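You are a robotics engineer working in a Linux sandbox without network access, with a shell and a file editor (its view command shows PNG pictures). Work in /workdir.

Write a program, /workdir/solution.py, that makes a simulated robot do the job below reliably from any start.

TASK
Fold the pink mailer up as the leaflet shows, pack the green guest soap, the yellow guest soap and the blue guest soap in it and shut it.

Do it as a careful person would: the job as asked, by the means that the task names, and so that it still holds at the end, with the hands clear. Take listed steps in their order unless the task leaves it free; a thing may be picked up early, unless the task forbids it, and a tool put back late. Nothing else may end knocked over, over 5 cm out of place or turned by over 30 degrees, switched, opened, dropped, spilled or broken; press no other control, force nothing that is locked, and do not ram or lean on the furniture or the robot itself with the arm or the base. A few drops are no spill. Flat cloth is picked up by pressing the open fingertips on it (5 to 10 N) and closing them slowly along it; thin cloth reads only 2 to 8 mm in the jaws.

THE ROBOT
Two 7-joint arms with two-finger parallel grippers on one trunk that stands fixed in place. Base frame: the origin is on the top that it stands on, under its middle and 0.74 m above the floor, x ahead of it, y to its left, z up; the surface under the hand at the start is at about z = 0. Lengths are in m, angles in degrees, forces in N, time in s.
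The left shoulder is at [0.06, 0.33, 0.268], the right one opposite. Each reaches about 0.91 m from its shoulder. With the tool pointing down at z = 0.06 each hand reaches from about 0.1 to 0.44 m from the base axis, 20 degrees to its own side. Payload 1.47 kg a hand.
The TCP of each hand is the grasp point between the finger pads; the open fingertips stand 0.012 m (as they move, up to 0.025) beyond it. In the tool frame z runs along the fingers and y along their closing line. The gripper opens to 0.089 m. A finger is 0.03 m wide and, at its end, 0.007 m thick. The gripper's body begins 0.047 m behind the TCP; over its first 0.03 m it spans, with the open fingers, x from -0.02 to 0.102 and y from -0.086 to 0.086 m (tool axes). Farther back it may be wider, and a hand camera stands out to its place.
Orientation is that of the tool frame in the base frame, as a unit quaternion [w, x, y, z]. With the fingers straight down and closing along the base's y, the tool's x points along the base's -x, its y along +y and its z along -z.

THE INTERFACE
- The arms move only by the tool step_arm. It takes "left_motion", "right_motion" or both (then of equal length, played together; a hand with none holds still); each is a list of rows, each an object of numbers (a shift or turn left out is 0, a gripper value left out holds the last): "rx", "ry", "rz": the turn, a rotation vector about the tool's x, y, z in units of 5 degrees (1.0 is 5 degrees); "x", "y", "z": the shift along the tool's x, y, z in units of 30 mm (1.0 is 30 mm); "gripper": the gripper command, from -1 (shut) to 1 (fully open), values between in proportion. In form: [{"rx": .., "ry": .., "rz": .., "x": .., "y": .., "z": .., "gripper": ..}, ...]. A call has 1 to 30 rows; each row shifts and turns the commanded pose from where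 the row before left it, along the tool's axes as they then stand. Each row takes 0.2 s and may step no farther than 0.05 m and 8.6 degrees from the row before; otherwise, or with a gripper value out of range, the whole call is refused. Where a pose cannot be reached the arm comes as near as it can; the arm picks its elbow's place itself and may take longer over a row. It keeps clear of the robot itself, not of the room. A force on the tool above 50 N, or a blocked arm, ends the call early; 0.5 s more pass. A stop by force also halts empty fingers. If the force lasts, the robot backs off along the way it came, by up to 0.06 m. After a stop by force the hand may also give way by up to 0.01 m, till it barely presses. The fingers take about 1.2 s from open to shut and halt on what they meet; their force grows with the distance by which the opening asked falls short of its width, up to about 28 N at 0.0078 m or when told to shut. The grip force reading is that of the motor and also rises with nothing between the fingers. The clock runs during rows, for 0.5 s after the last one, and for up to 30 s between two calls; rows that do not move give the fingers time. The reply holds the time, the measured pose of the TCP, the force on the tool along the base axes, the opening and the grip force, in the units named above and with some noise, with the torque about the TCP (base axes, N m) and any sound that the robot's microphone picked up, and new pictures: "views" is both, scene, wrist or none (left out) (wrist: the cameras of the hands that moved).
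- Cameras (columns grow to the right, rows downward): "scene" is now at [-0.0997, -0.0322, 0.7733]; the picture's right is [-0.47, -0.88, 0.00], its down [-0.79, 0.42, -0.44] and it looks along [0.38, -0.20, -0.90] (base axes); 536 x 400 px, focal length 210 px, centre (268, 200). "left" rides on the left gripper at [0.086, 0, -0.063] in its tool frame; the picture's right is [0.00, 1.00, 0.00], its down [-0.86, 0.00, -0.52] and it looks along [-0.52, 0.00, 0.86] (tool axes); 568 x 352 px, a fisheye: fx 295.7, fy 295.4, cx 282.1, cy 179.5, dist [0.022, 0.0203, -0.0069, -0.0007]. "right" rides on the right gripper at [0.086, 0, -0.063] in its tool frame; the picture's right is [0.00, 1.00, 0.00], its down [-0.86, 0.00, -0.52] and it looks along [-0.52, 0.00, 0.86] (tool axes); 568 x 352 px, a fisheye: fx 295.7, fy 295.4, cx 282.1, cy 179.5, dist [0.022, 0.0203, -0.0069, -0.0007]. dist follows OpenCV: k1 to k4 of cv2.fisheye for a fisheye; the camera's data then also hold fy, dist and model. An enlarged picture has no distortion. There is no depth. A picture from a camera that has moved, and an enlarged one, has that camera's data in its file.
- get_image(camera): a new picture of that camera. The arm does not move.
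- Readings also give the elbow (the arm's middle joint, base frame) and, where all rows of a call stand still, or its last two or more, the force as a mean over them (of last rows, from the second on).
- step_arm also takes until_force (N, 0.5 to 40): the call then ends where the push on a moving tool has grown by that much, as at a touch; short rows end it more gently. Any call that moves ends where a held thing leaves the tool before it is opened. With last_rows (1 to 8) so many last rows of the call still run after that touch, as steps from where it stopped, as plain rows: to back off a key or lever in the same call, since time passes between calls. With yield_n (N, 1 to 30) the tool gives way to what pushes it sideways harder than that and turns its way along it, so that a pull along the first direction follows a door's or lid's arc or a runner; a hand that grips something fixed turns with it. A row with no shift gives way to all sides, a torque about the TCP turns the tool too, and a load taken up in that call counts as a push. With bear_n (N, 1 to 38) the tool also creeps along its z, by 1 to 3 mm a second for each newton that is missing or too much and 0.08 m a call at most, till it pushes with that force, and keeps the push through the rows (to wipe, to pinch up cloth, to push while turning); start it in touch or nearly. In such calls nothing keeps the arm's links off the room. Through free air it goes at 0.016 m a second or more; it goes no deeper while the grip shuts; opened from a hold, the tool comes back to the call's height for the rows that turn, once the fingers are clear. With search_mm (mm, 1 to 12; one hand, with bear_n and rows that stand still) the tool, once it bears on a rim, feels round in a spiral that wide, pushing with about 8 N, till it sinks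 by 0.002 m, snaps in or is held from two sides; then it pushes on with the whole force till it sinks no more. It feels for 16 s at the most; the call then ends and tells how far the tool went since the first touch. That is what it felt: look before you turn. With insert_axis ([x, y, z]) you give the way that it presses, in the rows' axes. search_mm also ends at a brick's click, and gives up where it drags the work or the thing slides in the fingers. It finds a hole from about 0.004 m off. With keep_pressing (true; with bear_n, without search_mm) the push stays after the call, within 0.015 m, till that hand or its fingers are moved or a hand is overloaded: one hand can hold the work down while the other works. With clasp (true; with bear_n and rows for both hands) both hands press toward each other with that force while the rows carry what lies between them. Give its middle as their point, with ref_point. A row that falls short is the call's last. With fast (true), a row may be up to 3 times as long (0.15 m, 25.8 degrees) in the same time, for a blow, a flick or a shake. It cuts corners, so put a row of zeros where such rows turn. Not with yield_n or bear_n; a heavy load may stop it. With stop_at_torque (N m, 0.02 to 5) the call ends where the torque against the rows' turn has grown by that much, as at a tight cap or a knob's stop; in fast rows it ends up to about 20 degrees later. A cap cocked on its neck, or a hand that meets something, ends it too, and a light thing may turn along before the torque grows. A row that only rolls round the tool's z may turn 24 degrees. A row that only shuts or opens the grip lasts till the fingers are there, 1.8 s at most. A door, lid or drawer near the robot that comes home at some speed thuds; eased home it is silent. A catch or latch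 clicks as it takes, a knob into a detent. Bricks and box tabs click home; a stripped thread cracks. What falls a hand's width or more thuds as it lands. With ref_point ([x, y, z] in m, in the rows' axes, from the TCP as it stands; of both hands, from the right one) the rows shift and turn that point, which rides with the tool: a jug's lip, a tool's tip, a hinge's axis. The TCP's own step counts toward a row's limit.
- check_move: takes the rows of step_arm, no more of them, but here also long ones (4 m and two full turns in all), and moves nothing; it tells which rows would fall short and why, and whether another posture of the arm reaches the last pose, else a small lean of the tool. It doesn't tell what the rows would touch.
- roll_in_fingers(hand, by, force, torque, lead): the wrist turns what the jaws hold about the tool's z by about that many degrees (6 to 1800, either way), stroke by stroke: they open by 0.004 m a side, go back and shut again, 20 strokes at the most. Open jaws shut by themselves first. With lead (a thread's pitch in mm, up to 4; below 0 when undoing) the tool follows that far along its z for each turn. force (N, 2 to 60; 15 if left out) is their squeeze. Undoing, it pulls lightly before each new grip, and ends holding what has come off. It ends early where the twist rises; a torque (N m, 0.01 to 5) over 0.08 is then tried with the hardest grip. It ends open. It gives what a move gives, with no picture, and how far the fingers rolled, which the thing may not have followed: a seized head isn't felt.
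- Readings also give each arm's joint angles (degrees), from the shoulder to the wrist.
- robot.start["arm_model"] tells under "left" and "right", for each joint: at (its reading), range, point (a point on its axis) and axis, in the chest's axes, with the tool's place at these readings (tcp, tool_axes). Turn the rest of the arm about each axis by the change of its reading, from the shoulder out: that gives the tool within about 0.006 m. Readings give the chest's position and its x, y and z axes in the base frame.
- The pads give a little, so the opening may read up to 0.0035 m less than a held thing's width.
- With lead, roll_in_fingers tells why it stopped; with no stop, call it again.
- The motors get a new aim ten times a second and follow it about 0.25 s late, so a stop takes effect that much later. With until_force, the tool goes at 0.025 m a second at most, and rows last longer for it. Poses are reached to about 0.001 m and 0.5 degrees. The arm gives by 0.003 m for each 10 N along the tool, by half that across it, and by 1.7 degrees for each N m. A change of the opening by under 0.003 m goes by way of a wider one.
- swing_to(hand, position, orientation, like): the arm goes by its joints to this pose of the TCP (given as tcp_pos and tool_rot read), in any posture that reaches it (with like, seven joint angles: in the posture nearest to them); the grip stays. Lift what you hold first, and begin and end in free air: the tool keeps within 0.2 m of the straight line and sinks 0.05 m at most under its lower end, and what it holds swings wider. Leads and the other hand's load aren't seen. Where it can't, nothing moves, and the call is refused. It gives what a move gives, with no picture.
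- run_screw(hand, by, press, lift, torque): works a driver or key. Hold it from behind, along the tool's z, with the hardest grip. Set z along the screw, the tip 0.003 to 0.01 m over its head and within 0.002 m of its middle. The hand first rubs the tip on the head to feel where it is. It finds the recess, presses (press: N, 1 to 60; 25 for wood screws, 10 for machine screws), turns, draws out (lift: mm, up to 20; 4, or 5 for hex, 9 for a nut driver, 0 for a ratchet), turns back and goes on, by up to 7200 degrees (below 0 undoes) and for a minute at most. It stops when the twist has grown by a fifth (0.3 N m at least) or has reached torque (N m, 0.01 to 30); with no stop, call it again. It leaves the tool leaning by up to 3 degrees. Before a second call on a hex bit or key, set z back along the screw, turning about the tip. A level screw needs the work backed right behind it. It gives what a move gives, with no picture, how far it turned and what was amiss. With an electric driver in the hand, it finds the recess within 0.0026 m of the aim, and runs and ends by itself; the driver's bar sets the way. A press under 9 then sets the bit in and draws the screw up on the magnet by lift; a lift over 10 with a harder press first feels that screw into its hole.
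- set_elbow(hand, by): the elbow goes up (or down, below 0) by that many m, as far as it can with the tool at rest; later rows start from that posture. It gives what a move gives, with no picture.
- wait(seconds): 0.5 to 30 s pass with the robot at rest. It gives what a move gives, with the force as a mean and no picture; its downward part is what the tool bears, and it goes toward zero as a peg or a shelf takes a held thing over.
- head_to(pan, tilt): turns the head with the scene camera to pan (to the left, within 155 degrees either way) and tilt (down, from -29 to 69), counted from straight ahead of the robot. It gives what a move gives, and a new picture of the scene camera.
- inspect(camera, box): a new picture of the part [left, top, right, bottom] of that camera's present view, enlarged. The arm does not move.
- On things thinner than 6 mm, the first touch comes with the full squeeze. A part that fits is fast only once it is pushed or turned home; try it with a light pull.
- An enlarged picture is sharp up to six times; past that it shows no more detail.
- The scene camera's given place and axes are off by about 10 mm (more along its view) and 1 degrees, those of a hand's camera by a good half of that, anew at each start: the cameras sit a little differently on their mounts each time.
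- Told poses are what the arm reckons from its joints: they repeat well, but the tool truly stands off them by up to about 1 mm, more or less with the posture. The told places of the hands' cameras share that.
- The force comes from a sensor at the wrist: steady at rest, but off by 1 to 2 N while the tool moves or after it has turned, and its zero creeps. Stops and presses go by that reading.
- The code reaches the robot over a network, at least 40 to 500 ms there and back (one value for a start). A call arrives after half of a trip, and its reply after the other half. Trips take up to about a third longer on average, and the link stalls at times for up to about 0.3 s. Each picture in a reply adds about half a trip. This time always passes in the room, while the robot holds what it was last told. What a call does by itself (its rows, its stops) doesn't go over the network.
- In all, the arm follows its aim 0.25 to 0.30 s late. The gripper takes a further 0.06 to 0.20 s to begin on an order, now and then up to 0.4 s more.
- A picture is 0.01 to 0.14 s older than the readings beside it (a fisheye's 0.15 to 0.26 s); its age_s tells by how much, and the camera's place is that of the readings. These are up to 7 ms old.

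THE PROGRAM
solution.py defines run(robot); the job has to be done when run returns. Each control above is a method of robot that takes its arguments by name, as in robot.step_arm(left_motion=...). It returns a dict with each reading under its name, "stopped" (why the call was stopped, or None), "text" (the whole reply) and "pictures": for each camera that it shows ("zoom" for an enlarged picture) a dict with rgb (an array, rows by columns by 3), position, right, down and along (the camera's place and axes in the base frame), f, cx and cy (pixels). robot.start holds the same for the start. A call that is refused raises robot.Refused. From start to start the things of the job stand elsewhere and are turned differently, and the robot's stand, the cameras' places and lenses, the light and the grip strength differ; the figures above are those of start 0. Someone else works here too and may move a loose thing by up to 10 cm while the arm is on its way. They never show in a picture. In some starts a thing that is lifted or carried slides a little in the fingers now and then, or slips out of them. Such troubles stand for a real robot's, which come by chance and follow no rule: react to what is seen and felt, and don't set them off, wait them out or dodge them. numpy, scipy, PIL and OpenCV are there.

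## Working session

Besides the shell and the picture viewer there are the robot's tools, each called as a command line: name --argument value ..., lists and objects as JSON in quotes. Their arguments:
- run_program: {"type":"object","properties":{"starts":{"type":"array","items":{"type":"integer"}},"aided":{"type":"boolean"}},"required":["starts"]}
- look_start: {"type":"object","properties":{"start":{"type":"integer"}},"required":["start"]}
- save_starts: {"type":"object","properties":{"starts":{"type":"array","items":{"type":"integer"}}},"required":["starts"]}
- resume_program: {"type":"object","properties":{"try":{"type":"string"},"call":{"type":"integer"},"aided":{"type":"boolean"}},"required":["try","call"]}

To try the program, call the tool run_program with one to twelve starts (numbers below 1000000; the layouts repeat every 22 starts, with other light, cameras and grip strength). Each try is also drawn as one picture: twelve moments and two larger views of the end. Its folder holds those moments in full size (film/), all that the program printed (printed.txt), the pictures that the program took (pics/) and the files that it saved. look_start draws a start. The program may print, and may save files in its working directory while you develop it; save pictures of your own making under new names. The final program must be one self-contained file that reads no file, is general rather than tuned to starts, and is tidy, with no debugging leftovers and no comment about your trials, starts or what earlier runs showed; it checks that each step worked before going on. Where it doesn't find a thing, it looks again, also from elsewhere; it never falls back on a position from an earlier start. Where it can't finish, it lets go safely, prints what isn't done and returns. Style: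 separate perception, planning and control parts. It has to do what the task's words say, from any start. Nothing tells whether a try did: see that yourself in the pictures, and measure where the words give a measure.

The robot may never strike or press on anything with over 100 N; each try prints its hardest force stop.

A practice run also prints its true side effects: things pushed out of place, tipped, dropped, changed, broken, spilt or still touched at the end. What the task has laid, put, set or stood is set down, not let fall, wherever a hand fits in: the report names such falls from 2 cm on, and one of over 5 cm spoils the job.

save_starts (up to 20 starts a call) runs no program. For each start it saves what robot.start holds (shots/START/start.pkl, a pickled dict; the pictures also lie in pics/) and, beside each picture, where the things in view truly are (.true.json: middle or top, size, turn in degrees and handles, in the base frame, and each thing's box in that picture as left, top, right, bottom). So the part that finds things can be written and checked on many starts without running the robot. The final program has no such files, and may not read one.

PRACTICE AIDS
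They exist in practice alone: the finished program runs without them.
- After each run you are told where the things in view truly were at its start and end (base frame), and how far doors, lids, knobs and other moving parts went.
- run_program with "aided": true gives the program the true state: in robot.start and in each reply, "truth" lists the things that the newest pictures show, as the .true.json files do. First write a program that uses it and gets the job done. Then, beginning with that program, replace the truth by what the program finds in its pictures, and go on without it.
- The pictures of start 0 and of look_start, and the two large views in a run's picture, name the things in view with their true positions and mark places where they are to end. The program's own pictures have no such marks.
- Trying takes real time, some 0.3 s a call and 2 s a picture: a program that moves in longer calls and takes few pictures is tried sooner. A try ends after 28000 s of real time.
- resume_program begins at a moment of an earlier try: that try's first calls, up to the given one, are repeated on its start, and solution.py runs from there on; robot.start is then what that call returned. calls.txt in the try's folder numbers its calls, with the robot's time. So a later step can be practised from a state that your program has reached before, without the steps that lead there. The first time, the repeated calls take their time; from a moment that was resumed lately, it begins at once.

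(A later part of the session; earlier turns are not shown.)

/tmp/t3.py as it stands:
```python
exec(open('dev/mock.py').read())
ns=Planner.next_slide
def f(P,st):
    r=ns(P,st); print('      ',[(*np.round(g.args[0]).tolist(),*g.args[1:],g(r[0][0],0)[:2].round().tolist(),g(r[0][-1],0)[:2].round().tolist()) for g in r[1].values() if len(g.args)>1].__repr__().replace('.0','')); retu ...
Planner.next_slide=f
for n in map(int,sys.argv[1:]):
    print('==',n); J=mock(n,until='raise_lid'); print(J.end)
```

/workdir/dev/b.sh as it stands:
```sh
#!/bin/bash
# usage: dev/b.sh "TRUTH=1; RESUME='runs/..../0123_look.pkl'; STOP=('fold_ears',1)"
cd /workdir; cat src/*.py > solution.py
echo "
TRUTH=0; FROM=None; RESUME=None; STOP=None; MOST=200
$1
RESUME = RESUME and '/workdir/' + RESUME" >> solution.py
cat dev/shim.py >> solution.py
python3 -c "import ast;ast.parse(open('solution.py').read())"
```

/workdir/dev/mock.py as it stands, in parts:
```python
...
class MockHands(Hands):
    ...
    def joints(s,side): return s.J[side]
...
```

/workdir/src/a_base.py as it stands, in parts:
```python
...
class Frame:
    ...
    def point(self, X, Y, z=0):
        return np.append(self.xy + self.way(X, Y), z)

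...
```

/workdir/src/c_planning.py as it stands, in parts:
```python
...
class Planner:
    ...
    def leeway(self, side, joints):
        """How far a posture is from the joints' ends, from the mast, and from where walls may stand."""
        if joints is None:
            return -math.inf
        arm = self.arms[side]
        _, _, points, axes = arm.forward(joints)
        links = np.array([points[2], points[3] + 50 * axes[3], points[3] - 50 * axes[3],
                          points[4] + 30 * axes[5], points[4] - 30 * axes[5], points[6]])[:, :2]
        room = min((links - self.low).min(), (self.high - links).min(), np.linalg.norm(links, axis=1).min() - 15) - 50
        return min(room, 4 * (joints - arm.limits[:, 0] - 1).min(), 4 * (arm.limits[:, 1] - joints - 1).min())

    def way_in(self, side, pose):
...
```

```bash
cd /workdir && cat > /tmp/e.py <<'EOF'
import sys; sys.path.insert(0,'dev'); from ed import *
sub('c','''"""How far a posture is from the joints' ends, from the mast, and from where walls may stand."""''','''"""How far a posture is from the mast, from where walls may stand, from the joints' ends and from a dead point."""''')
sub('c','''        return min(room, 4 * (joints - arm.limits[:, 0] - 1).min(), 4 * (arm.limits[:, 1] - joints - 1).min())
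''','''        dead_point = math.hypot(joints[1], abs(joints[2]) - 90) - 15
        return min(room, 4 * (joints - arm.limits[:, 0] - 1).min(), 4 * (arm.limits[:, 1] - joints - 1).min(), 4 * dead_point)
''')
EOF
python3 /tmp/e.py; (timeout 550 python3 /tmp/t3.py 3 5 12 2>&1 | cut -c1-200 > /tmp/o1.txt &  timeout 550 python3 dev/mock.py 16 | cut -c1-150 > /tmp/o2.txt; wait); cat /tmp/o1.txt /tmp/o2.txt
```

```text
== 3
survey     (145,171,92) 0s m291/-335 Sl117/-335 Sr140/-9 Sl310 Sr151 Sl151 Sr250 Sl303 Sr338
       [(147, -77, 180, 90, 22, [204, 327], [196, 123]), (-147, -77, 0, -90, 0, [229, 21], [402, -105])]
clasp      (245,-37,130) 9s Sl380 m418 Sr421 m203 Sl434 Sr380
       [(147, -77, 180, 90, -12, [214, 138], [109, 115]), (-147, -77, 0, -90, 0, [402, -105], [393, -1])]
clasp      (223,-21,160) 1s Sl380 m280 Sr280 m195 Sl396 Sr380
       [(-80, -104, 90, -90, 32, [325, 60], [152, 98]), (-55, 250, 270, -90, -32, [175, -277], [369, -199])]
clasp      (172,-30,-140) 1s Sr380 m423 Sl446 m264 Sl404 Sr380
       [(-88, 223, 0, 90, 0, [387, -141], [328, 104]), (88, 223, 180, 90, -22, [235, -252], [316, -84])]
clasp      (105,10,-90) 0s Sr377 m414 Sl431 m84 Sl429 Sr377
until
== 5
survey     (142,-133,71) 0s m277/-355 Sl277/-8 Sr403/-355 Sl310 Sr151 Sl151 Sr250 Sl303 Sr338
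       [(147, -77, 180, -90, 0, [263, -12], [236, 118]), (-147, -77, 0, -90, -32, [154, -299], [330, -174])]
clasp      (216,-52,110) 6s Sr380 m421 Sl435 m204 Sl407 Sr380
       [(147, -77, 180, 90, -12, [247, 122], [111, 115]), (-147, -77, 0, -90, 0, [341, -170], [395, -1])]
clasp      (225,-21,160) 1s Sl380 m283 Sr283 m197/-0 Sl382 Sr380
       [(-80, -104, 90, -90, 32, [327, 60], [155, 98]), (-55, 250, 270, -90, -32, [178, -277], [371, -199])]
clasp      (174,-30,-140) 1s Sr380 m423 Sl447 m264 Sl404 Sr380
       [(-88, 223, 0, 90, 0, [389, -141], [330, 84]), (88, 223, 180, 90, -22, [237, -252], [318, -104])]
clasp      (107,-10,-90) 0s Sr377 m414 Sl432 m84 Sl431 Sr377
until
== 12
survey     (156,151,-59) 0s m371/-356 Sl192/-355 Sr208/2 Sl310 Sr151 Sl151 Sr250 Sl303 Sr338
       [(-136, 165, 0, 90, 22, [213, 352], [245, 227]), (136, 165, 180, 90, 22, [381, 121], [318, -48])]
clasp      (119,61,-80) 3s Sl380 m417 Sr422 m181/2 Sl411 Sr374
       [(-88, 223, 0, -90, 0, [322, 192], [323, 104]), (88, 223, 180, 90, 0, [355, 7], [323, -84])]
clasp      (100,10,-90) 0s Sl374 m353 Sr321 m84 Sl392 Sr374
until
survey     (144,-46,-87) 0s m206/-104 Sl232/-45 Sr359/-104 Sl310 Sr151 Sl151 Sr250 Sl303 Sr338
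park_one   (144,-46,-87) 1s Sl314 m286/4 Sl326
park_one   (144,-46,-87) 1s Sl314 m288 Sl288
park_one   (144,-46,-87) 1s Sr315 m304/5 Sr352
clasp      (100,-10,-90) 0s Sr374 m298 Sl264 m84 Sl396 Sr374
raise_lid  (100,-10,-90) 1s Sr379 m271 Sl334 m81 Sl383 Sr380
clasp      (190,-100,-90) 0s Sr380 m276 Sl244 m98 Sl400 Sr380
stand_lid  (190,-100,-90) 0s Sl377 m265 Sr317 m82 Sl390 Sr375
carry      (240,-15,-90) 0s Sr380 m129 Sr380
lift_front (240,-15,-90) 1s Sr380 m277 Sl284 m16 Sl386 Sr380
fold_front (240,-15,-90) 1s Sl378 m165/-20 Sr253 m13 Sl361 Sr380
carry      (255,-55,-90) 0s Sr380 m128 Sr380
fold_back  (255,-55,-90) 0s Sl375 m302 Sr336 m71 Sl389 Sr374
fold_ears  (255,-55,-90) 1s Sr377 m262 Sl334 m9 Sl390 Sr376
lift_side  (255,-55,-90) 1s Sr377 m262 Sl344 m84 Sl391 Sr376
lock_side  (255,-55,-90) 1s Sr377 m262 Sl340 m14 Sl389 Sr376
carry      (255,55,-90) 0s Sl377 m204 Sl376
fold_ears  (255,55,-90) 1s Sl376 m309 Sr339 m67 Sl370 Sr380
lift_side  (255,55,-90) 0s Sl376 m309 Sr351 m104 Sl397 Sr380
lock_side  (255,55,-90) 1s Sl376 m309 Sr348 m63 Sl369 Sr380
pack_next  (255,55,-90) 1s Sr380 m63 Sr380
carry      (255,-55,-90) 0s Sl376 m204 Sl376
pack_next  (255,-55,-90) 1s Sl380 m160 Sl380
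pack_next  (255,-55,-90) 1s Sl380 m63 Sl380
pack_next  (255,-55,-90) 2s Sl316 m277 Sl278
pack_next  (255,-55,-90) 1s Sl380 m113 Sl380
carry      (255,55,-90) 0s Sr375 m204 Sr376
fold_wing  (255,55,-90) 0s Sl380 m214 Sr196 m6 Sl409 Sr376
carry      (255,-55,-90) 0s Sl376 m204 Sl376
fold_wing  (255,-55,-90) 0s Sr380 m214 Sl196 m6 Sl363 Sr380
carry      (245,-130,-90) 0s Sl380 m133 Sl380
bend_tuck  (245,-130,-90) 0s Sl380 m176 Sr244 m20 Sl407 Sr380
fold_tuck  (245,-130,-90) 0s Sl380 m176 Sr234 m36 Sl410 Sr380
fold_lid   (245,-130,-90) 0s Sl380 m176 Sr232 m23 Sl417 Sr375
tuck_in    (245,-130,-90) 0s Sl380 m176 Sr243 m40 Sl431 Sr380
press_lid  (245,-130,-90) 0s Sl380 m176 Sr231 m24 Sl392 Sr380
done
```

```bash
cd /workdir && dev/b.sh ""
```

```text
(no output)
```

run_program --starts '[3,5,7,14,19,9,12,0]' --aided true

```text
start 3: the program ran to its end; ended at 500 s after 342 calls; force stops 0; side effects: none; picture: runs/088_start3/film.png
truly, at the start (base frame, m): pink mailer middle [0.146, 0.171, 0.002], turned 92.0 degrees; green guest soap middle [0.164, -0.28, 0.01], turned -13.0 degrees; pink mailer inside top [0.142, 0.171, 0.003], turned 92.0 degrees; yellow guest soap middle [0.148, -0.144, 0.01], turned 175.0 degrees; blue guest soap middle [0.097, 0.501, 0.01], turned -23.0 degrees; pink mailer left front ear middle [0.228, 0.052, 0.002], turned to -0.0 degrees (shut 90.0, open 0.0); pink mailer front wall middle [0.224, 0.174, 0.002], turned to 0.0 degrees (shut 90.0, open 0.0); pink mailer left outer wall middle [0.151, 0.041, 0.002], turned to -0.0 degrees (shut 90.0, open 0.0); pink mailer left wall top middle [0.153, 0.011, 0.002], turned to -0.0 degrees (shut 90.0, open 0.0); pink mailer left inner wall middle [0.154, -0.018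, 0.002], turned to 0.0 degrees (shut 90.0, open 0.0); pink mailer right front ear middle [0.217, 0.296, 0.002], turned to -0.0 degrees (shut 90.0, open 0.0); pink mailer left back ear middle [0.074, 0.045, 0.002], turned to 0.0 degrees (shut 90.0, open 0.0); pink mailer right inner wall middle [0.138, 0.359, 0.002], turned to 0.0 degrees (shut 90.0, open 0.0); pink mailer back wall middle [0.068, 0.168, 0.002], turned to -0.0 degrees (shut 90.0, open 0.0)
truly, at the end (base frame, m): pink mailer middle [0.146, 0.171, 0.002], turned 92.0 degrees; green guest soap middle [0.164, -0.28, 0.01], turned -13.0 degrees; pink mailer inside top [0.142, 0.171, 0.003], turned 92.0 degrees; yellow guest soap middle [0.148, -0.144, 0.01], turned 175.0 degrees; blue guest soap middle [0.097, 0.501, 0.01], turned -23.0 degrees; pink mailer right front ear middle [0.217, 0.296, 0.002], turned to -0.0 degrees (shut 90.0, open 0.0); pink mailer front wall middle [0.224, 0.174, 0.002], turned to 0.0 degrees (shut 90.0, open 0.0); pink mailer right outer wall middle [0.14, 0.301, 0.002], turned to -0.0 degrees (shut 90.0, open 0.0); pink mailer right wall top middle [0.139, 0.331, 0.002], turned to 0.0 degrees (shut 90.0, open 0.0); pink mailer right inner wall middle [0.138, 0.359, 0.002], turned to 0.0 degrees (shut 90.0, open 0.0); pink mailer left front ear middle [0.228, 0.052, 0.002], turned to -0.0 degrees (shut 90.0, open 0.0); pink mailer right back ear middle [0.064, 0.29, 0.002], turned to 0.0 degrees (shut 90.0, open 0.0); pink mailer back wall middle [0.068, 0.168, 0.002], turned to -0.0 degrees (shut 90.0, open 0.0); pink mailer left outer wall middle [0.151, 0.041, 0.002], turned to -0.0 degrees (shut 90.0, open 0.0); pink mailer left inner wall middle [0.154, -0.018, 0.002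], turned to 0.0 degrees (shut 90.0, open 0.0); pink mailer left wall top middle [0.153, 0.011, 0.002], turned to -0.0 degrees (shut 90.0, open 0.0)
truly, parts that move: pink mailer left front ear turns from 90 (shut) to 0 (open) degrees: -0 at the start, -0 to -0 on the way, -0 at the end; pink mailer front wall turns from 90 (shut) to 0 (open) degrees: 0 at the start, 0 to 0 on the way, 0 at the end; pink mailer left outer wall turns from 90 (shut) to 0 (open) degrees: -0 at the start, -0 to -0 on the way, -0 at the end; pink mailer left wall top turns from 90 (shut) to 0 (open) degrees: -0 at the start, -0 to -0 on the way, -0 at the end; pink mailer left inner wall turns from 90 (shut) to 0 (open) degrees: 0 at the start, 0 to 0 on the way, 0 at the end; pink mailer right front ear turns from 90 (shut) to 0 (open) degrees: -0 at the start, -0 to -0 on the way, -0 at the end; pink mailer left back ear turns from 90 (shut) to 0 (open) degrees: 0 at the start, 0 to 0 on the way, 0 at the end; pink mailer right inner wall turns from 90 (shut) to 0 (open) degrees: 0 at the start, 0 to 0 on the way, 0 at the end
park one: a pose is out of reach
park one: a pose is out of reach
park one: a pose is out of reach
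park one: a pose is out of reach
park one: a pose is out of reach
park one: a pose is out of reach
park one: a pose is out of reach
park one: a pose is out of reach
park one: a pose is out of reach
park one: a pose is out of reach
park one: a pose is out of reach
park one: a pose is out of reach
park one: a pose is out of reach
park one: a pose is out of reach
park one: a pose is out of reach
park one: a pose is out of reach
park one: a pose is out of reach
park one: a pose is out of reach
park one: a pose is out of reach
park one: a pose is out of reach
park one: a pose is out of reach
park one: a pose is out of reach
park one: a pose is out of reach
park one: a pose is out of reach
Not done, nor anything after it: bringing the mailer to where it can be folded.

start 5: the program ran to its end; ended at 877 s after 418 calls; force stops 1, the hardest at 50 N; side effects: mailer is still touched; mailer right side is still touched; picture: runs/088_start5/film.png
truly, at the start (base frame, m): pink mailer middle [0.141, -0.133, 0.002], turned 71.0 degrees; green guest soap middle [0.072, -0.49, 0.01], turned -75.0 degrees; pink mailer inside top [0.137, -0.131, 0.003], turned 71.0 degrees; yellow guest soap middle [0.227, -0.483, 0.01], turned -163.0 degrees; blue guest soap middle [0.11, 0.125, 0.01], turned -66.0 degrees; pink mailer right front ear middle [0.252, -0.041, 0.002], turned to -0.0 degrees (shut 90.0, open 0.0); coffee soap bar middle [-0.128, -0.58, 0.029], turned 88.0 degrees; pink mailer front wall middle [0.215, -0.158, 0.002], turned to 0.0 degrees (shut 90.0, open 0.0); pink mailer right outer wall middle [0.182, -0.01, 0.002], turned to -0.0 degrees (shut 90.0, open 0.0); pink mailer right wall top middle [0.192, 0.019, 0.002], turned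 to -0.0 degrees (shut 90.0, open 0.0); pink mailer right inner wall middle [0.201, 0.046, 0.002], turned to -0.0 degrees (shut 90.0, open 0.0); pink mailer right back ear middle [0.107, 0.007, 0.002], turned to 0.0 degrees (shut 90.0, open 0.0); pink mailer left front ear middle [0.175, -0.273, 0.002], turned to -0.0 degrees (shut 90.0, open 0.0); pink mailer back wall middle [0.067, -0.108, 0.002], turned to -0.0 degrees (shut 90.0, open 0.0); pink mailer left outer wall middle [0.1, -0.256, 0.002], turned to -0.0 degrees (shut 90.0, open 0.0)
truly, at the end (base frame, m): pink mailer middle [0.233, -0.059, 0.002], turned -89.0 degrees; pink mailer inside top [0.237, -0.059, 0.003], turned -89.0 degrees; yellow guest soap middle [0.227, -0.483, 0.01], turned -163.0 degrees; blue guest soap middle [0.236, 0.346, 0.01], turned 5.0 degrees; pink mailer left wall top middle [0.229, 0.101, 0.002], turned to 0.9 degrees (shut 90.0, open 0.0); pink mailer right outer wall middle [0.236, -0.189, 0.002], turned to -0.0 degrees (shut 90.0, open 0.0); pink mailer left inner wall middle [0.229, 0.13, 0.003], turned to 0.2 degrees (shut 90.0, open 0.0); pink mailer right front ear middle [0.178, -0.182, 0.026], turned to -12.5 degrees (shut 90.0, open 0.0); pink mailer left outer wall middle [0.23, 0.071, 0.002], turned to 0.5 degrees (shut 90.0, open 0.0); pink mailer left back ear middle [0.285, 0.065, 0.026], turned to 1.6 degrees (shut 90.0, open 0.0); pink mailer front wall middle [0.18, -0.06, 0.028], turned to 86.9 degrees (shut 90.0, open 0.0); pink mailer left front ear middle [0.173, 0.062, 0.026], turned to -12.5 degrees (shut 90.0, open 0.0); pink mailer right wall top middle [0.236, -0.219, 0.002], turned to 0.2 degrees (shut 90.0, open 0.0); pink mailer right back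 ear middle [0.295, -0.179, 0.026], turned to -10.4 degrees (shut 90.0, open 0.0); pink mailer left lid wing middle [0.298, 0.054, 0.104], turned to 0.1 degrees (shut 90.0, open 0.0); pink mailer back wall middle [0.289, -0.058, 0.028], turned to 80.5 degrees (shut 90.0, open 0.0)
truly, parts that move: pink mailer right front ear turns from 90 (shut) to 0 (open) degrees: -0 at the start, -26.8 to 0.4 on the way, -12.5 at the end; pink mailer front wall turns from 90 (shut) to 0 (open) degrees: 0 at the start, 0 to 145.8 on the way, 86.9 at the end; pink mailer right outer wall turns from 90 (shut) to 0 (open) degrees: -0 at the start, -0 to 0.4 on the way, -0 at the end; pink mailer right wall top turns from 90 (shut) to 0 (open) degrees: -0 at the start, -0 to 0.2 on the way, 0.2 at the end; pink mailer right inner wall turns from 90 (shut) to 0 (open) degrees: -0 at the start, -0 to -0 on the way, -0 at the end; pink mailer right back ear turns from 90 (shut) to 0 (open) degrees: 0 at the start, -27.8 to 0.3 on the way, -10.4 at the end; pink mailer left front ear turns from 90 (shut) to 0 (open) degrees: -0 at the start, -26.8 to 0.3 on the way, -12.5 at the end; pink mailer back wall turns from 90 (shut) to 0 (open) degrees: -0 at the start, -0 to 147.7 on the way, 80.5 at the end
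clasp: stopped in row 4 (right hand): the force on the tool passed its limit at 50 N (the readings are from after the stop); the commanded pose is now the measured one
fold ears: the mailer is no longer where it was
fold ears: a pose is out of reach
Not done, nor anything after it: a pose is out of reach.
      ~~~~^^^^^^^
  File "solution.py", line 1893, in run
    job.hands.let_go()
    ~~~~~~~~~~~~~~~~^^
  File "solution.py", line 1471, in let_go
    self.rise(side)
    ~~~~~~~~~^^^^^^
  File "solution.py", line 1466, in rise
    self.move({side: [shifted(self.aim[side], z=z) for z in (4, 8, 14)] + [at_height(self.aim[side], height)]})
    ~~~~~~~~~^^^^^^^^^^^^^^^^^^^^^^^^^^^^^^^^^^^^^^^^^^^^^^^^^^^^^^^^^^^^^^^^^^^^^^^^^^^^^^^^^^^^^^^^^^^^^^^^^^
  File "solution.py", line 1394, in move
    raise Trouble(reply["stopped"] or "a pose is out of reach")
<run_path>.Trouble: a pose is out of reach

start 7: the program ran to its end; ended at 306 s after 100 calls; force stops 0; side effects: none; picture: runs/088_start7/film.png
truly, at the start (base frame, m): pink mailer middle [0.164, -0.118, 0.002], turned 110.0 degrees; green guest soap middle [0.057, -0.512, 0.01], turned 124.0 degrees; pink mailer inside top [0.16, -0.12, 0.003], turned 110.0 degrees; yellow guest soap middle [0.176, -0.514, 0.01], turned -63.0 degrees; blue guest soap middle [0.002, 0.12, 0.01], turned -82.0 degrees; pink mailer front wall middle [0.237, -0.092, 0.002], turned to 0.0 degrees (shut 90.0, open 0.0); pink mailer left front ear middle [0.277, -0.207, 0.002], turned to -0.0 degrees (shut 90.0, open 0.0); coffee soap bar middle [-0.078, -0.53, 0.029], turned 88.0 degrees; pink mailer right front ear middle [0.194, 0.023, 0.002], turned to -0.0 degrees (shut 90.0, open 0.0); pink mailer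 left outer wall middle [0.208, -0.241, 0.002], turned to -0.0 degrees (shut 90.0, open 0.0); pink mailer left wall top middle [0.218, -0.269, 0.002], turned to -0.0 degrees (shut 90.0, open 0.0); pink mailer left inner wall middle [0.228, -0.296, 0.002], turned to 0.0 degrees (shut 90.0, open 0.0); pink mailer right outer wall middle [0.12, 0.004, 0.002], turned to -0.0 degrees (shut 90.0, open 0.0); pink mailer right wall top middle [0.11, 0.032, 0.002], turned to 0.0 degrees (shut 90.0, open 0.0); pink mailer left back ear middle [0.133, -0.259, 0.002], turned to 0.0 degrees (shut 90.0, open 0.0); pink mailer back wall middle [0.09, -0.145, 0.002], turned to -0.0 degrees (shut 90.0, open 0.0)
truly, at the end (base frame, m): pink mailer middle [0.164, -0.118, 0.002], turned 110.0 degrees; green guest soap middle [0.057, -0.512, 0.01], turned 124.0 degrees; pink mailer inside top [0.16, -0.12, 0.003], turned 110.0 degrees; yellow guest soap middle [0.176, -0.514, 0.01], turned -63.0 degrees; blue guest soap middle [0.073, 0.14, 0.01], turned -83.0 degrees; pink mailer right inner wall middle [0.1, 0.059, 0.002], turned to 0.0 degrees (shut 90.0, open 0.0); pink mailer right wall top middle [0.11, 0.032, 0.002], turned to 0.0 degrees (shut 90.0, open 0.0); pink mailer right outer wall middle [0.12, 0.004, 0.002], turned to -0.0 degrees (shut 90.0, open 0.0); pink mailer right front ear middle [0.194, 0.023, 0.002], turned to -0.0 degrees (shut 90.0, open 0.0); pink mailer right back ear middle [0.05, -0.03, 0.002], turned to 0.0 degrees (shut 90.0, open 0.0); pink mailer right lid wing middle [-0.02, -0.067, 0.002], turned to 0.0 degrees (shut 90.0, open 0.0); pink mailer front wall middle [0.237, -0.092, 0.002], turned to 0.0 degrees (shut 90.0, open 0.0); pink mailer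 back wall middle [0.09, -0.145, 0.002], turned to -0.0 degrees (shut 90.0, open 0.0); pink mailer lid middle [0.019, -0.171, 0.002], turned to -0.0 degrees (shut 90.0, open 0.0); pink mailer left front ear middle [0.277, -0.207, 0.002], turned to -0.0 degrees (shut 90.0, open 0.0); pink mailer left wall top middle [0.218, -0.269, 0.002], turned to -0.0 degrees (shut 90.0, open 0.0)
truly, parts that move: pink mailer front wall turns from 90 (shut) to 0 (open) degrees: 0 at the start, 0 to 0 on the way, 0 at the end; pink mailer left front ear turns from 90 (shut) to 0 (open) degrees: -0 at the start, -0 to -0 on the way, -0 at the end; pink mailer right front ear turns from 90 (shut) to 0 (open) degrees: -0 at the start, -0 to -0 on the way, -0 at the end; pink mailer left outer wall turns from 90 (shut) to 0 (open) degrees: -0 at the start, -0 to -0 on the way, -0 at the end; pink mailer left wall top turns from 90 (shut) to 0 (open) degrees: -0 at the start, -0 to -0 on the way, -0 at the end; pink mailer left inner wall turns from 90 (shut) to 0 (open) degrees: 0 at the start, 0 to 0 on the way, 0 at the end; pink mailer right outer wall turns from 90 (shut) to 0 (open) degrees: -0 at the start, -0 to -0 on the way, -0 at the end; pink mailer right wall top turns from 90 (shut) to 0 (open) degrees: 0 at the start, 0 to 0 on the way, 0 at the end
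park one: a pose is out of reach
park one: a pose is out of reach
park one: a pose is out of reach
park one: a pose is out of reach
park one: the fingers did not close on the soap
park one: stopped in row 1 (left hand): the arm was blocked; the commanded pose is now the measured one
Not done, nor anything after it: stopped in row 4 (left hand): the arm was blocked (forearm on something outside); the commanded pose is now the measured one.
^
  File "solution.py", line 1471, in let_go
    self.rise(side)
    ~~~~~~~~~^^^^^^
  File "solution.py", line 1466, in rise
    self.move({side: [shifted(self.aim[side], z=z) for z in (4, 8, 14)] + [at_height(self.aim[side], height)]})
    ~~~~~~~~~^^^^^^^^^^^^^^^^^^^^^^^^^^^^^^^^^^^^^^^^^^^^^^^^^^^^^^^^^^^^^^^^^^^^^^^^^^^^^^^^^^^^^^^^^^^^^^^^^^
  File "solution.py", line 1394, in move
    raise Trouble(reply["stopped"] or "a pose is out of reach")
<run_path>.Trouble: stopped in row 3 (left hand): the arm was blocked (forearm on something outside); the commanded pose is now the measured one

start 14: the program ran to its end; ended at 1178 s after 294 calls; force stops 0; side effects: none; picture: runs/088_start14/film.png
truly, at the start (base frame, m): pink mailer middle [0.179, -0.127, 0.002], turned 109.0 degrees; green guest soap middle [0.094, -0.469, 0.01], turned 63.0 degrees; pink mailer inside top [0.175, -0.129, 0.003], turned 109.0 degrees; yellow guest soap middle [0.212, -0.416, 0.01], turned -77.0 degrees; blue guest soap middle [0.058, 0.168, 0.01], turned 107.0 degrees; pink mailer front wall middle [0.252, -0.102, 0.002], turned to 0.0 degrees (shut 90.0, open 0.0); pink mailer left front ear middle [0.29, -0.219, 0.002], turned to -0.0 degrees (shut 90.0, open 0.0); pink mailer right front ear middle [0.212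, 0.013, 0.002], turned to -0.0 degrees (shut 90.0, open 0.0); pink mailer left outer wall middle [0.22, -0.25, 0.002], turned to -0.0 degrees (shut 90.0, open 0.0); pink mailer left wall top middle [0.23, -0.279, 0.002], turned to -0.0 degrees (shut 90.0, open 0.0); pink mailer left inner wall middle [0.239, -0.306, 0.002], turned to 0.0 degrees (shut 90.0, open 0.0); pink mailer right outer wall middle [0.137, -0.004, 0.002], turned to -0.0 degrees (shut 90.0, open 0.0); pink mailer right wall top middle [0.127, 0.024, 0.002], turned to 0.0 degrees (shut 90.0, open 0.0); coffee soap bar middle [-0.128, -0.48, 0.029], turned 88.0 degrees; pink mailer right inner wall middle [0.118, 0.052, 0.002], turned to 0.0 degrees (shut 90.0, open 0.0); pink mailer back wall middle [0.104, -0.152, 0.002], turned to -0.0 degrees (shut 90.0, open 0.0)
truly, at the end (base frame, m): pink mailer middle [0.179, -0.127, 0.002], turned 109.0 degrees; green guest soap middle [0.094, -0.469, 0.01], turned 63.0 degrees; pink mailer inside top [0.175, -0.129, 0.003], turned 109.0 degrees; yellow guest soap middle [0.212, -0.416, 0.01], turned -77.0 degrees; blue guest soap middle [0.058, 0.168, 0.01], turned 107.0 degrees; pink mailer left front ear middle [0.29, -0.219, 0.002], turned to -0.0 degrees (shut 90.0, open 0.0); pink mailer left wall top middle [0.23, -0.279, 0.002], turned to -0.0 degrees (shut 90.0, open 0.0); pink mailer left outer wall middle [0.22, -0.25, 0.002], turned to -0.0 degrees (shut 90.0, open 0.0); pink mailer left inner wall middle [0.239, -0.306, 0.002], turned to 0.0 degrees (shut 90.0, open 0.0); pink mailer front wall middle [0.252, -0.102, 0.002], turned to 0.0 degrees (shut 90.0, open 0.0); pink mailer left back ear middle [0.145, -0.268, 0.002], turned to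 0.0 degrees (shut 90.0, open 0.0); pink mailer back wall middle [0.104, -0.152, 0.002], turned to -0.0 degrees (shut 90.0, open 0.0); pink mailer left lid wing middle [0.067, -0.282, 0.002], turned to 0.0 degrees (shut 90.0, open 0.0); pink mailer right front ear middle [0.212, 0.013, 0.002], turned to -0.0 degrees (shut 90.0, open 0.0); pink mailer right inner wall middle [0.118, 0.052, 0.002], turned to 0.0 degrees (shut 90.0, open 0.0); pink mailer lid middle [0.032, -0.177, 0.002], turned to -0.0 degrees (shut 90.0, open 0.0)
truly, parts that move: pink mailer front wall turns from 90 (shut) to 0 (open) degrees: 0 at the start, 0 to 0 on the way, 0 at the end; pink mailer left front ear turns from 90 (shut) to 0 (open) degrees: -0 at the start, -0 to -0 on the way, -0 at the end; pink mailer right front ear turns from 90 (shut) to 0 (open) degrees: -0 at the start, -0 to -0 on the way, -0 at the end; pink mailer left outer wall turns from 90 (shut) to 0 (open) degrees: -0 at the start, -0 to -0 on the way, -0 at the end; pink mailer left wall top turns from 90 (shut) to 0 (open) degrees: -0 at the start, -0 to -0 on the way, -0 at the end; pink mailer left inner wall turns from 90 (shut) to 0 (open) degrees: 0 at the start, 0 to 0 on the way, 0 at the end; pink mailer right outer wall turns from 90 (shut) to 0 (open) degrees: -0 at the start, -0 to -0 on the way, -0 at the end; pink mailer right wall top turns from 90 (shut) to 0 (open) degrees: 0 at the start, 0 to 0 on the way, 0 at the end
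park one: a pose is out of reach
park one: a pose is out of reach
park one: a pose is out of reach
park one: a pose is out of reach
park one: a pose is out of reach
park one: a pose is out of reach
park one: a pose is out of reach
park one: a pose is out of reach
park one: a pose is out of reach
park one: a pose is out of reach
park one: a pose is out of reach
park one: a pose is out of reach
park one: a pose is out of reach
park one: a pose is out of reach
park one: a pose is out of reach
park one: a pose is out of reach
park one: a pose is out of reach
park one: a pose is out of reach
park one: a pose is out of reach
park one: a pose is out of reach
park one: a pose is out of reach
park one: a pose is out of reach
park one: a pose is out of reach
park one: a pose is out of reach
Not done, nor anything after it: bringing the mailer to where it can be folded.

start 19: the program ran to its end; ended at 846 s after 416 calls; force stops 8, the hardest at 50 N; side effects: none; picture: runs/088_start19/film.png
truly, at the start (base frame, m): pink mailer middle [0.211, -0.078, 0.002], turned 102.0 degrees; green guest soap middle [0.201, -0.417, 0.01], turned -145.0 degrees; pink mailer inside top [0.207, -0.078, 0.003], turned 102.0 degrees; yellow guest soap middle [0.29, -0.405, 0.01], turned 84.0 degrees; blue guest soap middle [0.225, 0.336, 0.01], turned 30.0 degrees; pink mailer front wall middle [0.287, -0.061, 0.002], turned to 0.0 degrees (shut 90.0, open 0.0); pink mailer left front ear middle [0.313, -0.18, 0.002], turned to -0.0 degrees (shut 90.0, open 0.0); pink mailer right front ear middle [0.26, 0.058, 0.002], turned to -0.0 degrees (shut 90.0, open 0.0); pink mailer left outer wall middle [0.239, -0.204, 0.002], turned to -0.0 degrees (shut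 90.0, open 0.0); pink mailer left wall top middle [0.246, -0.234, 0.002], turned to -0.0 degrees (shut 90.0, open 0.0); pink mailer left inner wall middle [0.252, -0.262, 0.002], turned to 0.0 degrees (shut 90.0, open 0.0); pink mailer right outer wall middle [0.183, 0.049, 0.002], turned to -0.0 degrees (shut 90.0, open 0.0); pink mailer right wall top middle [0.177, 0.079, 0.002], turned to 0.0 degrees (shut 90.0, open 0.0); coffee soap bar middle [-0.028, -0.48, 0.029], turned 88.0 degrees; pink mailer back wall middle [0.135, -0.094, 0.002], turned to -0.0 degrees (shut 90.0, open 0.0); pink mailer right inner wall middle [0.171, 0.107, 0.002], turned to 0.0 degrees (shut 90.0, open 0.0)
truly, at the end (base frame, m): pink mailer middle [0.237, -0.013, 0.002], turned -90.0 degrees; green guest soap middle [0.201, -0.417, 0.01], turned -145.0 degrees; pink mailer inside top [0.241, -0.013, 0.003], turned -90.0 degrees; yellow guest soap middle [0.29, -0.405, 0.01], turned 84.0 degrees; blue guest soap middle [0.225, 0.336, 0.01], turned 30.0 degrees; pink mailer left lid wing middle [0.322, 0.099, 0.099], turned to 0.4 degrees (shut 90.0, open 0.0); pink mailer right lid wing middle [0.323, -0.123, 0.099], turned to 0.2 degrees (shut 90.0, open 0.0); pink mailer left back ear middle [0.298, 0.11, 0.025], turned to 0.4 degrees (shut 90.0, open 0.0); pink mailer tuck flap middle [0.342, -0.012, 0.169], turned to 0.9 degrees (shut 90.0, open 0.0); pink mailer right back ear middle [0.299, -0.135, 0.025], turned to 0.2 degrees (shut 90.0, open 0.0); pink mailer left inner wall middle [0.236, 0.176, 0.002], turned to 0.1 degrees (shut 90.0, open 0.0); pink mailer right inner wall middle [0.238, -0.202, 0.002], turned to -0.0 degrees (shut 90.0, open 0.0); pink mailer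 left wall top middle [0.236, 0.147, 0.002], turned to -0.1 degrees (shut 90.0, open 0.0); pink mailer right wall top middle [0.238, -0.173, 0.002], turned to -0.0 degrees (shut 90.0, open 0.0); pink mailer left outer wall middle [0.237, 0.117, 0.002], turned to 0.1 degrees (shut 90.0, open 0.0); pink mailer lid middle [0.323, -0.012, 0.098], turned to 7.2 degrees (shut 90.0, open 0.0)
truly, parts that move: pink mailer front wall turns from 90 (shut) to 0 (open) degrees: 0 at the start, 0 to 146 on the way, 87.1 at the end; pink mailer left front ear turns from 90 (shut) to 0 (open) degrees: -0 at the start, -27.3 to 0.7 on the way, -12.9 at the end; pink mailer right front ear turns from 90 (shut) to 0 (open) degrees: -0 at the start, -27.3 to 0.7 on the way, -12.9 at the end; pink mailer left outer wall turns from 90 (shut) to 0 (open) degrees: -0 at the start, -0.1 to 0.9 on the way, 0.1 at the end; pink mailer left wall top turns from 90 (shut) to 0 (open) degrees: -0 at the start, -0.3 to 0.2 on the way, -0.1 at the end; pink mailer left inner wall turns from 90 (shut) to 0 (open) degrees: 0 at the start, 0 to 0.3 on the way, 0.1 at the end; pink mailer right outer wall turns from 90 (shut) to 0 (open) degrees: -0 at the start, -0 to 0.3 on the way, 0 at the end; pink mailer right wall top turns from 90 (shut) to 0 (open) degrees: 0 at the start, -0.1 to 0 on the way, -0 at the end
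clasp: stopped in row 5 (right hand): the force on the tool passed its limit at 50 N (the readings are from after the stop); the commanded pose is now the measured one
clasp: stopped in row 7 (right hand): the force on the tool passed its limit at 50 N (the readings are from after the stop); the commanded pose is now the measured one
clasp: stopped in row 7 (right hand): the force on the tool passed its limit at 50 N (the readings are from after the stop); the commanded pose is now the measured one
clasp: stopped in row 4 (left hand): the force on the tool passed its limit at 50 N (the readings are from after the stop); the commanded pose is now the measured one
clasp: stopped in row 3 (left hand): the force on the tool passed its limit at 50 N (the readings are from after the stop); the commanded pose is now the measured one
clasp: stopped in row 5 (right hand): the force on the tool passed its limit at 50 N (the readings are from after the stop); the commanded pose is now the measured one
clasp: stopped in row 4 (right hand): the force on the tool passed its limit at 50 N (the readings are from after the stop); the commanded pose is now the measured one
clasp: stopped in row 4 (right hand): the force on the tool passed its limit at 50 N (the readings are from after the stop); the commanded pose is now the measured one
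Not done, nor anything after it: stopped in row 14 (left hand): the arm was blocked (forearm on something outside); the commanded pose is now the measured one.

start 9: the program ran to its end; ended at 634 s after 287 calls; force stops 0; side effects: mailer left side is still touched; picture: runs/088_start9/film.png
truly, at the start (base frame, m): pink mailer middle [0.11, 0.151, 0.002], turned -95.0 degrees; green guest soap middle [0.214, 0.475, 0.01], turned -135.0 degrees; pink mailer inside top [0.114, 0.15, 0.003], turned -95.0 degrees; yellow guest soap middle [0.058, 0.537, 0.01], turned -12.0 degrees; blue guest soap middle [0.22, -0.076, 0.01], turned -143.0 degrees; mailer leaflet middle [0.456, 0.052, 0.133], turned -100.0 degrees; pink mailer tuck flap middle [0.336, 0.13, 0.002], turned to -0.0 degrees (shut 90.0, open 0.0); pink mailer right lid wing middle [0.254, 0.026, 0.002], turned to 0.0 degrees (shut 90.0, open 0.0); pink mailer lid middle [0.264, 0.136, 0.002], turned to -0.0 degrees (shut 90.0, open 0.0); pink mailer right back ear middle [0.175, 0.022, 0.002], turned to 0.0 degrees (shut 90.0, open 0.0); pink mailer left lid wing middle [0.275, 0.247, 0.002], turned to 0.0 degrees (shut 90.0, open 0.0); pink mailer back wall middle [0.188, 0.143, 0.002], turned to -0.0 degrees (shut 90.0, open 0.0); coffee soap bar middle [0.378, 0.53, 0.029], turned -92.0 degrees
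truly, at the end (base frame, m): pink mailer middle [0.252, 0.055, 0.002], turned -90.0 degrees; green guest soap middle [0.214, 0.475, 0.01], turned -135.0 degrees; pink mailer inside top [0.256, 0.054, 0.003], turned -90.0 degrees; yellow guest soap middle [0.058, 0.537, 0.01], turned -12.0 degrees; blue guest soap middle [0.382, -0.273, 0.01], turned -170.0 degrees; pink mailer left outer wall middle [0.252, 0.185, 0.002], turned to -0.0 degrees (shut 90.0, open 0.0); pink mailer left front ear middle [0.195, 0.176, 0.026], turned to -13.2 degrees (shut 90.0, open 0.0); pink mailer front wall middle [0.199, 0.055, 0.028], turned to 87.4 degrees (shut 90.0, open 0.0); pink mailer right lid wing middle [0.301, -0.057, 0.105], turned to 0.0 degrees (shut 90.0, open 0.0); pink mailer left wall top middle [0.252, 0.214, 0.002], turned to 0.1 degrees (shut 90.0, open 0.0); pink mailer left back ear middle [0.309, 0.176, 0.026], turned to -11.7 degrees (shut 90.0, open 0.0); pink mailer back wall middle [0.305, 0.054, 0.028], turned to 87.4 degrees (shut 90.0, open 0.0); pink mailer left inner wall middle [0.252, 0.243, 0.002], turned to -0.0 degrees (shut 90.0, open 0.0); pink mailer left lid wing middle [0.302, 0.165, 0.105], turned to 0.0 degrees (shut 90.0, open 0.0); pink mailer right back ear middle [0.309, -0.067, 0.026], turned to -11.7 degrees (shut 90.0, open 0.0); pink mailer lid middle [0.301, 0.054, 0.104], turned to 7.9 degrees (shut 90.0, open 0.0)
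truly, parts that move: pink mailer tuck flap turns from 90 (shut) to 0 (open) degrees: -0 at the start, -0.2 to 3.5 on the way, 0 at the end; pink mailer right lid wing turns from 90 (shut) to 0 (open) degrees: 0 at the start, 0 to 0 on the way, 0 at the end; pink mailer lid turns from 90 (shut) to 0 (open) degrees: -0 at the start, -0 to 19.9 on the way, 7.9 at the end; pink mailer right back ear turns from 90 (shut) to 0 (open) degrees: 0 at the start, -25.3 to 0.1 on the way, -11.7 at the end; pink mailer left lid wing turns from 90 (shut) to 0 (open) degrees: 0 at the start, 0 to 0 on the way, 0 at the end; pink mailer back wall turns from 90 (shut) to 0 (open) degrees: -0 at the start, -0 to 146.7 on the way, 87.4 at the end; pink mailer left back ear turns from 90 (shut) to 0 (open) degrees: 0 at the start, -25.3 to 0 on the way, -11.7 at the end; pink mailer left inner wall turns from 90 (shut) to 0 (open) degrees: 0 at the start, 0 to 0 on the way, -0 at the end
fold ears: stopped in row 4 (right hand): the arm was blocked (forearm on something outside); the commanded pose is now the measured one
Not done, nor anything after it: stopped in row 8 (right hand): the arm was blocked; the commanded pose is now the measured one.

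  File "solution.py", line 1471, in let_go
    self.rise(side)
    ~~~~~~~~~^^^^^^
  File "solution.py", line 1466, in rise
    self.move({side: [shifted(self.aim[side], z=z) for z in (4, 8, 14)] + [at_height(self.aim[side], height)]})
    ~~~~~~~~~^^^^^^^^^^^^^^^^^^^^^^^^^^^^^^^^^^^^^^^^^^^^^^^^^^^^^^^^^^^^^^^^^^^^^^^^^^^^^^^^^^^^^^^^^^^^^^^^^^
  File "solution.py", line 1394, in move
    raise Trouble(reply["stopped"] or "a pose is out of reach")
<run_path>.Trouble: stopped in row 4 (right hand): the arm was blocked (forearm on something outside); the commanded pose is now the measured one

start 12: the program ran to its end; ended at 538 s after 240 calls; force stops 0; side effects: none; picture: runs/088_start12/film.png
truly, at the start (base frame, m): pink mailer middle [0.155, 0.151, 0.002], turned -59.0 degrees; green guest soap middle [0.233, 0.556, 0.01], turned -136.0 degrees; pink mailer inside top [0.159, 0.153, 0.003], turned -59.0 degrees; yellow guest soap middle [0.13, 0.664, 0.01], turned 79.0 degrees; blue guest soap middle [0.348, -0.021, 0.01], turned -76.0 degrees; mailer leaflet middle [0.511, 0.195, 0.133], turned -91.0 degrees; pink mailer right lid wing middle [0.346, 0.138, 0.002], turned to 0.0 degrees (shut 90.0, open 0.0); pink mailer right back ear middle [0.284, 0.087, 0.002], turned to 0.0 degrees (shut 90.0, open 0.0); pink mailer right inner wall middle [0.254, -0.01, 0.002], turned to 0.0 degrees (shut 90.0, open 0.0); pink mailer right wall top middle [0.239, 0.015, 0.002], turned to 0.0 degrees (shut 90.0, open 0.0); pink mailer right outer wall middle [0.223, 0.04, 0.002], turned to -0.0 degrees (shut 90.0, open 0.0); pink mailer lid middle [0.287, 0.232, 0.002], turned to -0.0 degrees (shut 90.0, open 0.0); pink mailer tuck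 flap middle [0.349, 0.27, 0.002], turned to -0.0 degrees (shut 90.0, open 0.0); pink mailer back wall middle [0.222, 0.192, 0.002], turned to -0.0 degrees (shut 90.0, open 0.0); pink mailer right front ear middle [0.154, 0.007, 0.002], turned to -0.0 degrees (shut 90.0, open 0.0); coffee soap bar middle [0.378, 0.63, 0.029], turned -92.0 degrees
truly, at the end (base frame, m): pink mailer middle [0.236, 0.013, 0.002], turned -91.0 degrees; green guest soap middle [0.233, 0.556, 0.01], turned -136.0 degrees; pink mailer inside top [0.24, 0.013, 0.003], turned -91.0 degrees; yellow guest soap middle [0.13, 0.664, 0.01], turned 79.0 degrees; blue guest soap middle [0.386, -0.275, 0.01], turned -168.0 degrees; pink mailer lid middle [0.322, 0.011, 0.098], turned to 7.2 degrees (shut 90.0, open 0.0); pink mailer right lid wing middle [0.32, -0.1, 0.099], turned to 0.2 degrees (shut 90.0, open 0.0); pink mailer tuck flap middle [0.342, 0.011, 0.168], turned to 1.1 degrees (shut 90.0, open 0.0); pink mailer back wall middle [0.298, 0.012, 0.026], turned to 66.8 degrees (shut 90.0, open 0.0); pink mailer front wall middle [0.183, 0.014, 0.028], turned to 87.3 degrees (shut 90.0, open 0.0); pink mailer right back ear middle [0.295, -0.111, 0.025], turned to 0.0 degrees (shut 90.0, open 0.0); pink mailer right front ear middle [0.175, -0.108, 0.026], turned to -13.3 degrees (shut 90.0, open 0.0); pink mailer right outer wall middle [0.233, -0.117, 0.002], turned to 0.2 degrees (shut 90.0, open 0.0); pink mailer right wall top middle [0.232, -0.147, 0.002], turned to -0.1 degrees (shut 90.0, open 0.0); pink mailer left lid wing middle [0.324, 0.122, 0.099], turned to 0.1 degrees (shut 90.0, open 0.0); pink mailer right inner wall middle [0.232, -0.176, 0.002], turned to 0.1 degrees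 (shut 90.0, open 0.0)
truly, parts that move: pink mailer right lid wing turns from 90 (shut) to 0 (open) degrees: 0 at the start, 0 to 0.3 on the way, 0.2 at the end; pink mailer right back ear turns from 90 (shut) to 0 (open) degrees: 0 at the start, 0 to 0 on the way, 0 at the end; pink mailer right inner wall turns from 90 (shut) to 0 (open) degrees: 0 at the start, 0 to 0.3 on the way, 0.1 at the end; pink mailer right wall top turns from 90 (shut) to 0 (open) degrees: 0 at the start, -0.3 to 0 on the way, -0.1 at the end; pink mailer right outer wall turns from 90 (shut) to 0 (open) degrees: -0 at the start, -0 to 0.2 on the way, 0.2 at the end; pink mailer lid turns from 90 (shut) to 0 (open) degrees: -0 at the start, -0 to 19.7 on the way, 7.2 at the end; pink mailer tuck flap turns from 90 (shut) to 0 (open) degrees: -0 at the start, -0.1 to 3.6 on the way, 1.1 at the end; pink mailer back wall turns from 90 (shut) to 0 (open) degrees: -0 at the start, -0 to 124.7 on the way, 66.8 at the end
Not done, nor anything after it: stopped in row 10 (right hand): the arm was blocked (forearm on something outside); the commanded pose is now the measured one.

  File "solution.py", line 1471, in let_go
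    self.rise(side)
    ~~~~~~~~~^^^^^^
  File "solution.py", line 1466, in rise
    self.move({side: [shifted(self.aim[side], z=z) for z in (4, 8, 14)] + [at_height(self.aim[side], height)]})
    ~~~~~~~~~^^^^^^^^^^^^^^^^^^^^^^^^^^^^^^^^^^^^^^^^^^^^^^^^^^^^^^^^^^^^^^^^^^^^^^^^^^^^^^^^^^^^^^^^^^^^^^^^^^
  File "solution.py", line 1394, in move
    raise Trouble(reply["stopped"] or "a pose is out of reach")
<run_path>.Trouble: stopped in row 4 (right hand): the arm was blocked (forearm on something outside); the commanded pose is now the measured one

start 0: the program ran to its end; ended at 2200 s after 853 calls; force stops 0; side effects: none; picture: runs/088_start0/film.png
truly, at the start (base frame, m): pink mailer middle [0.106, -0.16, 0.002], turned -77.0 degrees; green guest soap middle [0.14, 0.206, 0.01], turned 92.0 degrees; pink mailer inside top [0.11, -0.159, 0.003], turned -77.0 degrees; yellow guest soap middle [0.283, 0.079, 0.01], turned 18.0 degrees; blue guest soap middle [0.159, -0.508, 0.01], turned 170.0 degrees; mailer leaflet middle [0.506, -0.253, 0.133], turned -82.0 degrees; pink mailer tuck flap middle [0.328, -0.11, 0.002], turned to -0.0 degrees (shut 90.0, open 0.0); pink mailer lid middle [0.257, -0.126, 0.002], turned to -0.0 degrees (shut 90.0, open 0.0); pink mailer left lid wing middle [0.233, -0.018, 0.002], turned to 0.0 degrees (shut 90.0, open 0.0); pink mailer right lid wing middle [0.282, -0.234, 0.002], turned to 0.0 degrees (shut 90.0, open 0.0); coffee soap bar middle [0.378, 0.23, 0.029], turned -92.0 degrees; pink mailer back wall middle [0.182, -0.143, 0.002], turned to -0.0 degrees (shut 90.0, open 0.0); pink mailer left back ear middle [0.154, -0.024, 0.002], turned to 0.0 degrees (shut 90.0, open 0.0); pink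 mailer right back ear middle [0.207, -0.262, 0.002], turned to 0.0 degrees (shut 90.0, open 0.0); pink mailer right inner wall middle [0.147, -0.344, 0.002], turned to 0.0 degrees (shut 90.0, open 0.0); pink mailer right wall top middle [0.141, -0.316, 0.002], turned to 0.0 degrees (shut 90.0, open 0.0)
truly, at the end (base frame, m): pink mailer middle [0.253, -0.144, 0.002], turned -90.0 degrees; pink mailer right wall top middle [0.254, -0.244, 0.055], turned to 85.8 degrees (shut 90.0, open 0.0); pink mailer lid middle [0.253, -0.144, 0.053], turned to 90.0 degrees (shut 90.0, open 0.0); pink mailer right lid wing middle [0.254, -0.234, 0.034], turned to 96.7 degrees (shut 90.0, open 0.0); pink mailer right inner wall middle [0.254, -0.24, 0.029], turned to 93.4 degrees (shut 90.0, open 0.0); pink mailer right outer wall middle [0.254, -0.247, 0.028], turned to 89.5 degrees (shut 90.0, open 0.0); coffee soap bar middle [0.378, 0.23, 0.029], turned -92.0 degrees; mailer leaflet middle [0.507, -0.252, 0.133], turned -83.0 degrees; pink mailer back wall middle [0.304, -0.144, 0.028], turned to 91.4 degrees (shut 90.0, open 0.0); pink mailer tuck flap middle [0.204, -0.144, 0.029], turned to 89.5 degrees (shut 90.0, open 0.0); pink mailer front wall middle [0.201, -0.144, 0.028], turned to 89.0 degrees (shut 90.0, open 0.0); pink mailer left wall top middle [0.253, -0.044, 0.055], turned to 86.1 degrees (shut 90.0, open 0.0); pink mailer left lid wing middle [0.253, -0.054, 0.034], turned to 95.2 degrees (shut 90.0, open 0.0); pink mailer left inner wall middle [0.253, -0.047, 0.029], turned to 93.1 degrees (shut 90.0, open 0.0); pink mailer left outer wall middle [0.253, -0.04, 0.028], turned to 89.5 degrees (shut 90.0, open 0.0); pink mailer left front ear middle [0.223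, -0.044, 0.027], turned to 89.7 degrees (shut 90.0, open 0.0)
truly, parts that move: pink mailer tuck flap turns from 90 (shut) to 0 (open) degrees: -0 at the start, -0.1 to 119.7 on the way, 89.5 at the end; pink mailer lid turns from 90 (shut) to 0 (open) degrees: -0 at the start, -0 to 90.1 on the way, 90 at the end; pink mailer left lid wing turns from 90 (shut) to 0 (open) degrees: 0 at the start, 0 to 164.6 on the way, 95.2 at the end; pink mailer right lid wing turns from 90 (shut) to 0 (open) degrees: 0 at the start, -0.5 to 164.8 on the way, 96.7 at the end; pink mailer back wall turns from 90 (shut) to 0 (open) degrees: -0 at the start, -0 to 145.9 on the way, 91.4 at the end; pink mailer left back ear turns from 90 (shut) to 0 (open) degrees: 0 at the start, -23.1 to 166 on the way, 89.4 at the end; pink mailer right back ear turns from 90 (shut) to 0 (open) degrees: 0 at the start, -10.5 to 169.1 on the way, 89.4 at the end; pink mailer right inner wall turns from 90 (shut) to 0 (open) degrees: 0 at the start, 0 to 108.7 on the way, 93.4 at the end
pack next: stopped in row 30 (right hand): the held thing left the tool; the commanded pose is now the measured one
The mailer is folded, packed and shut.
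```

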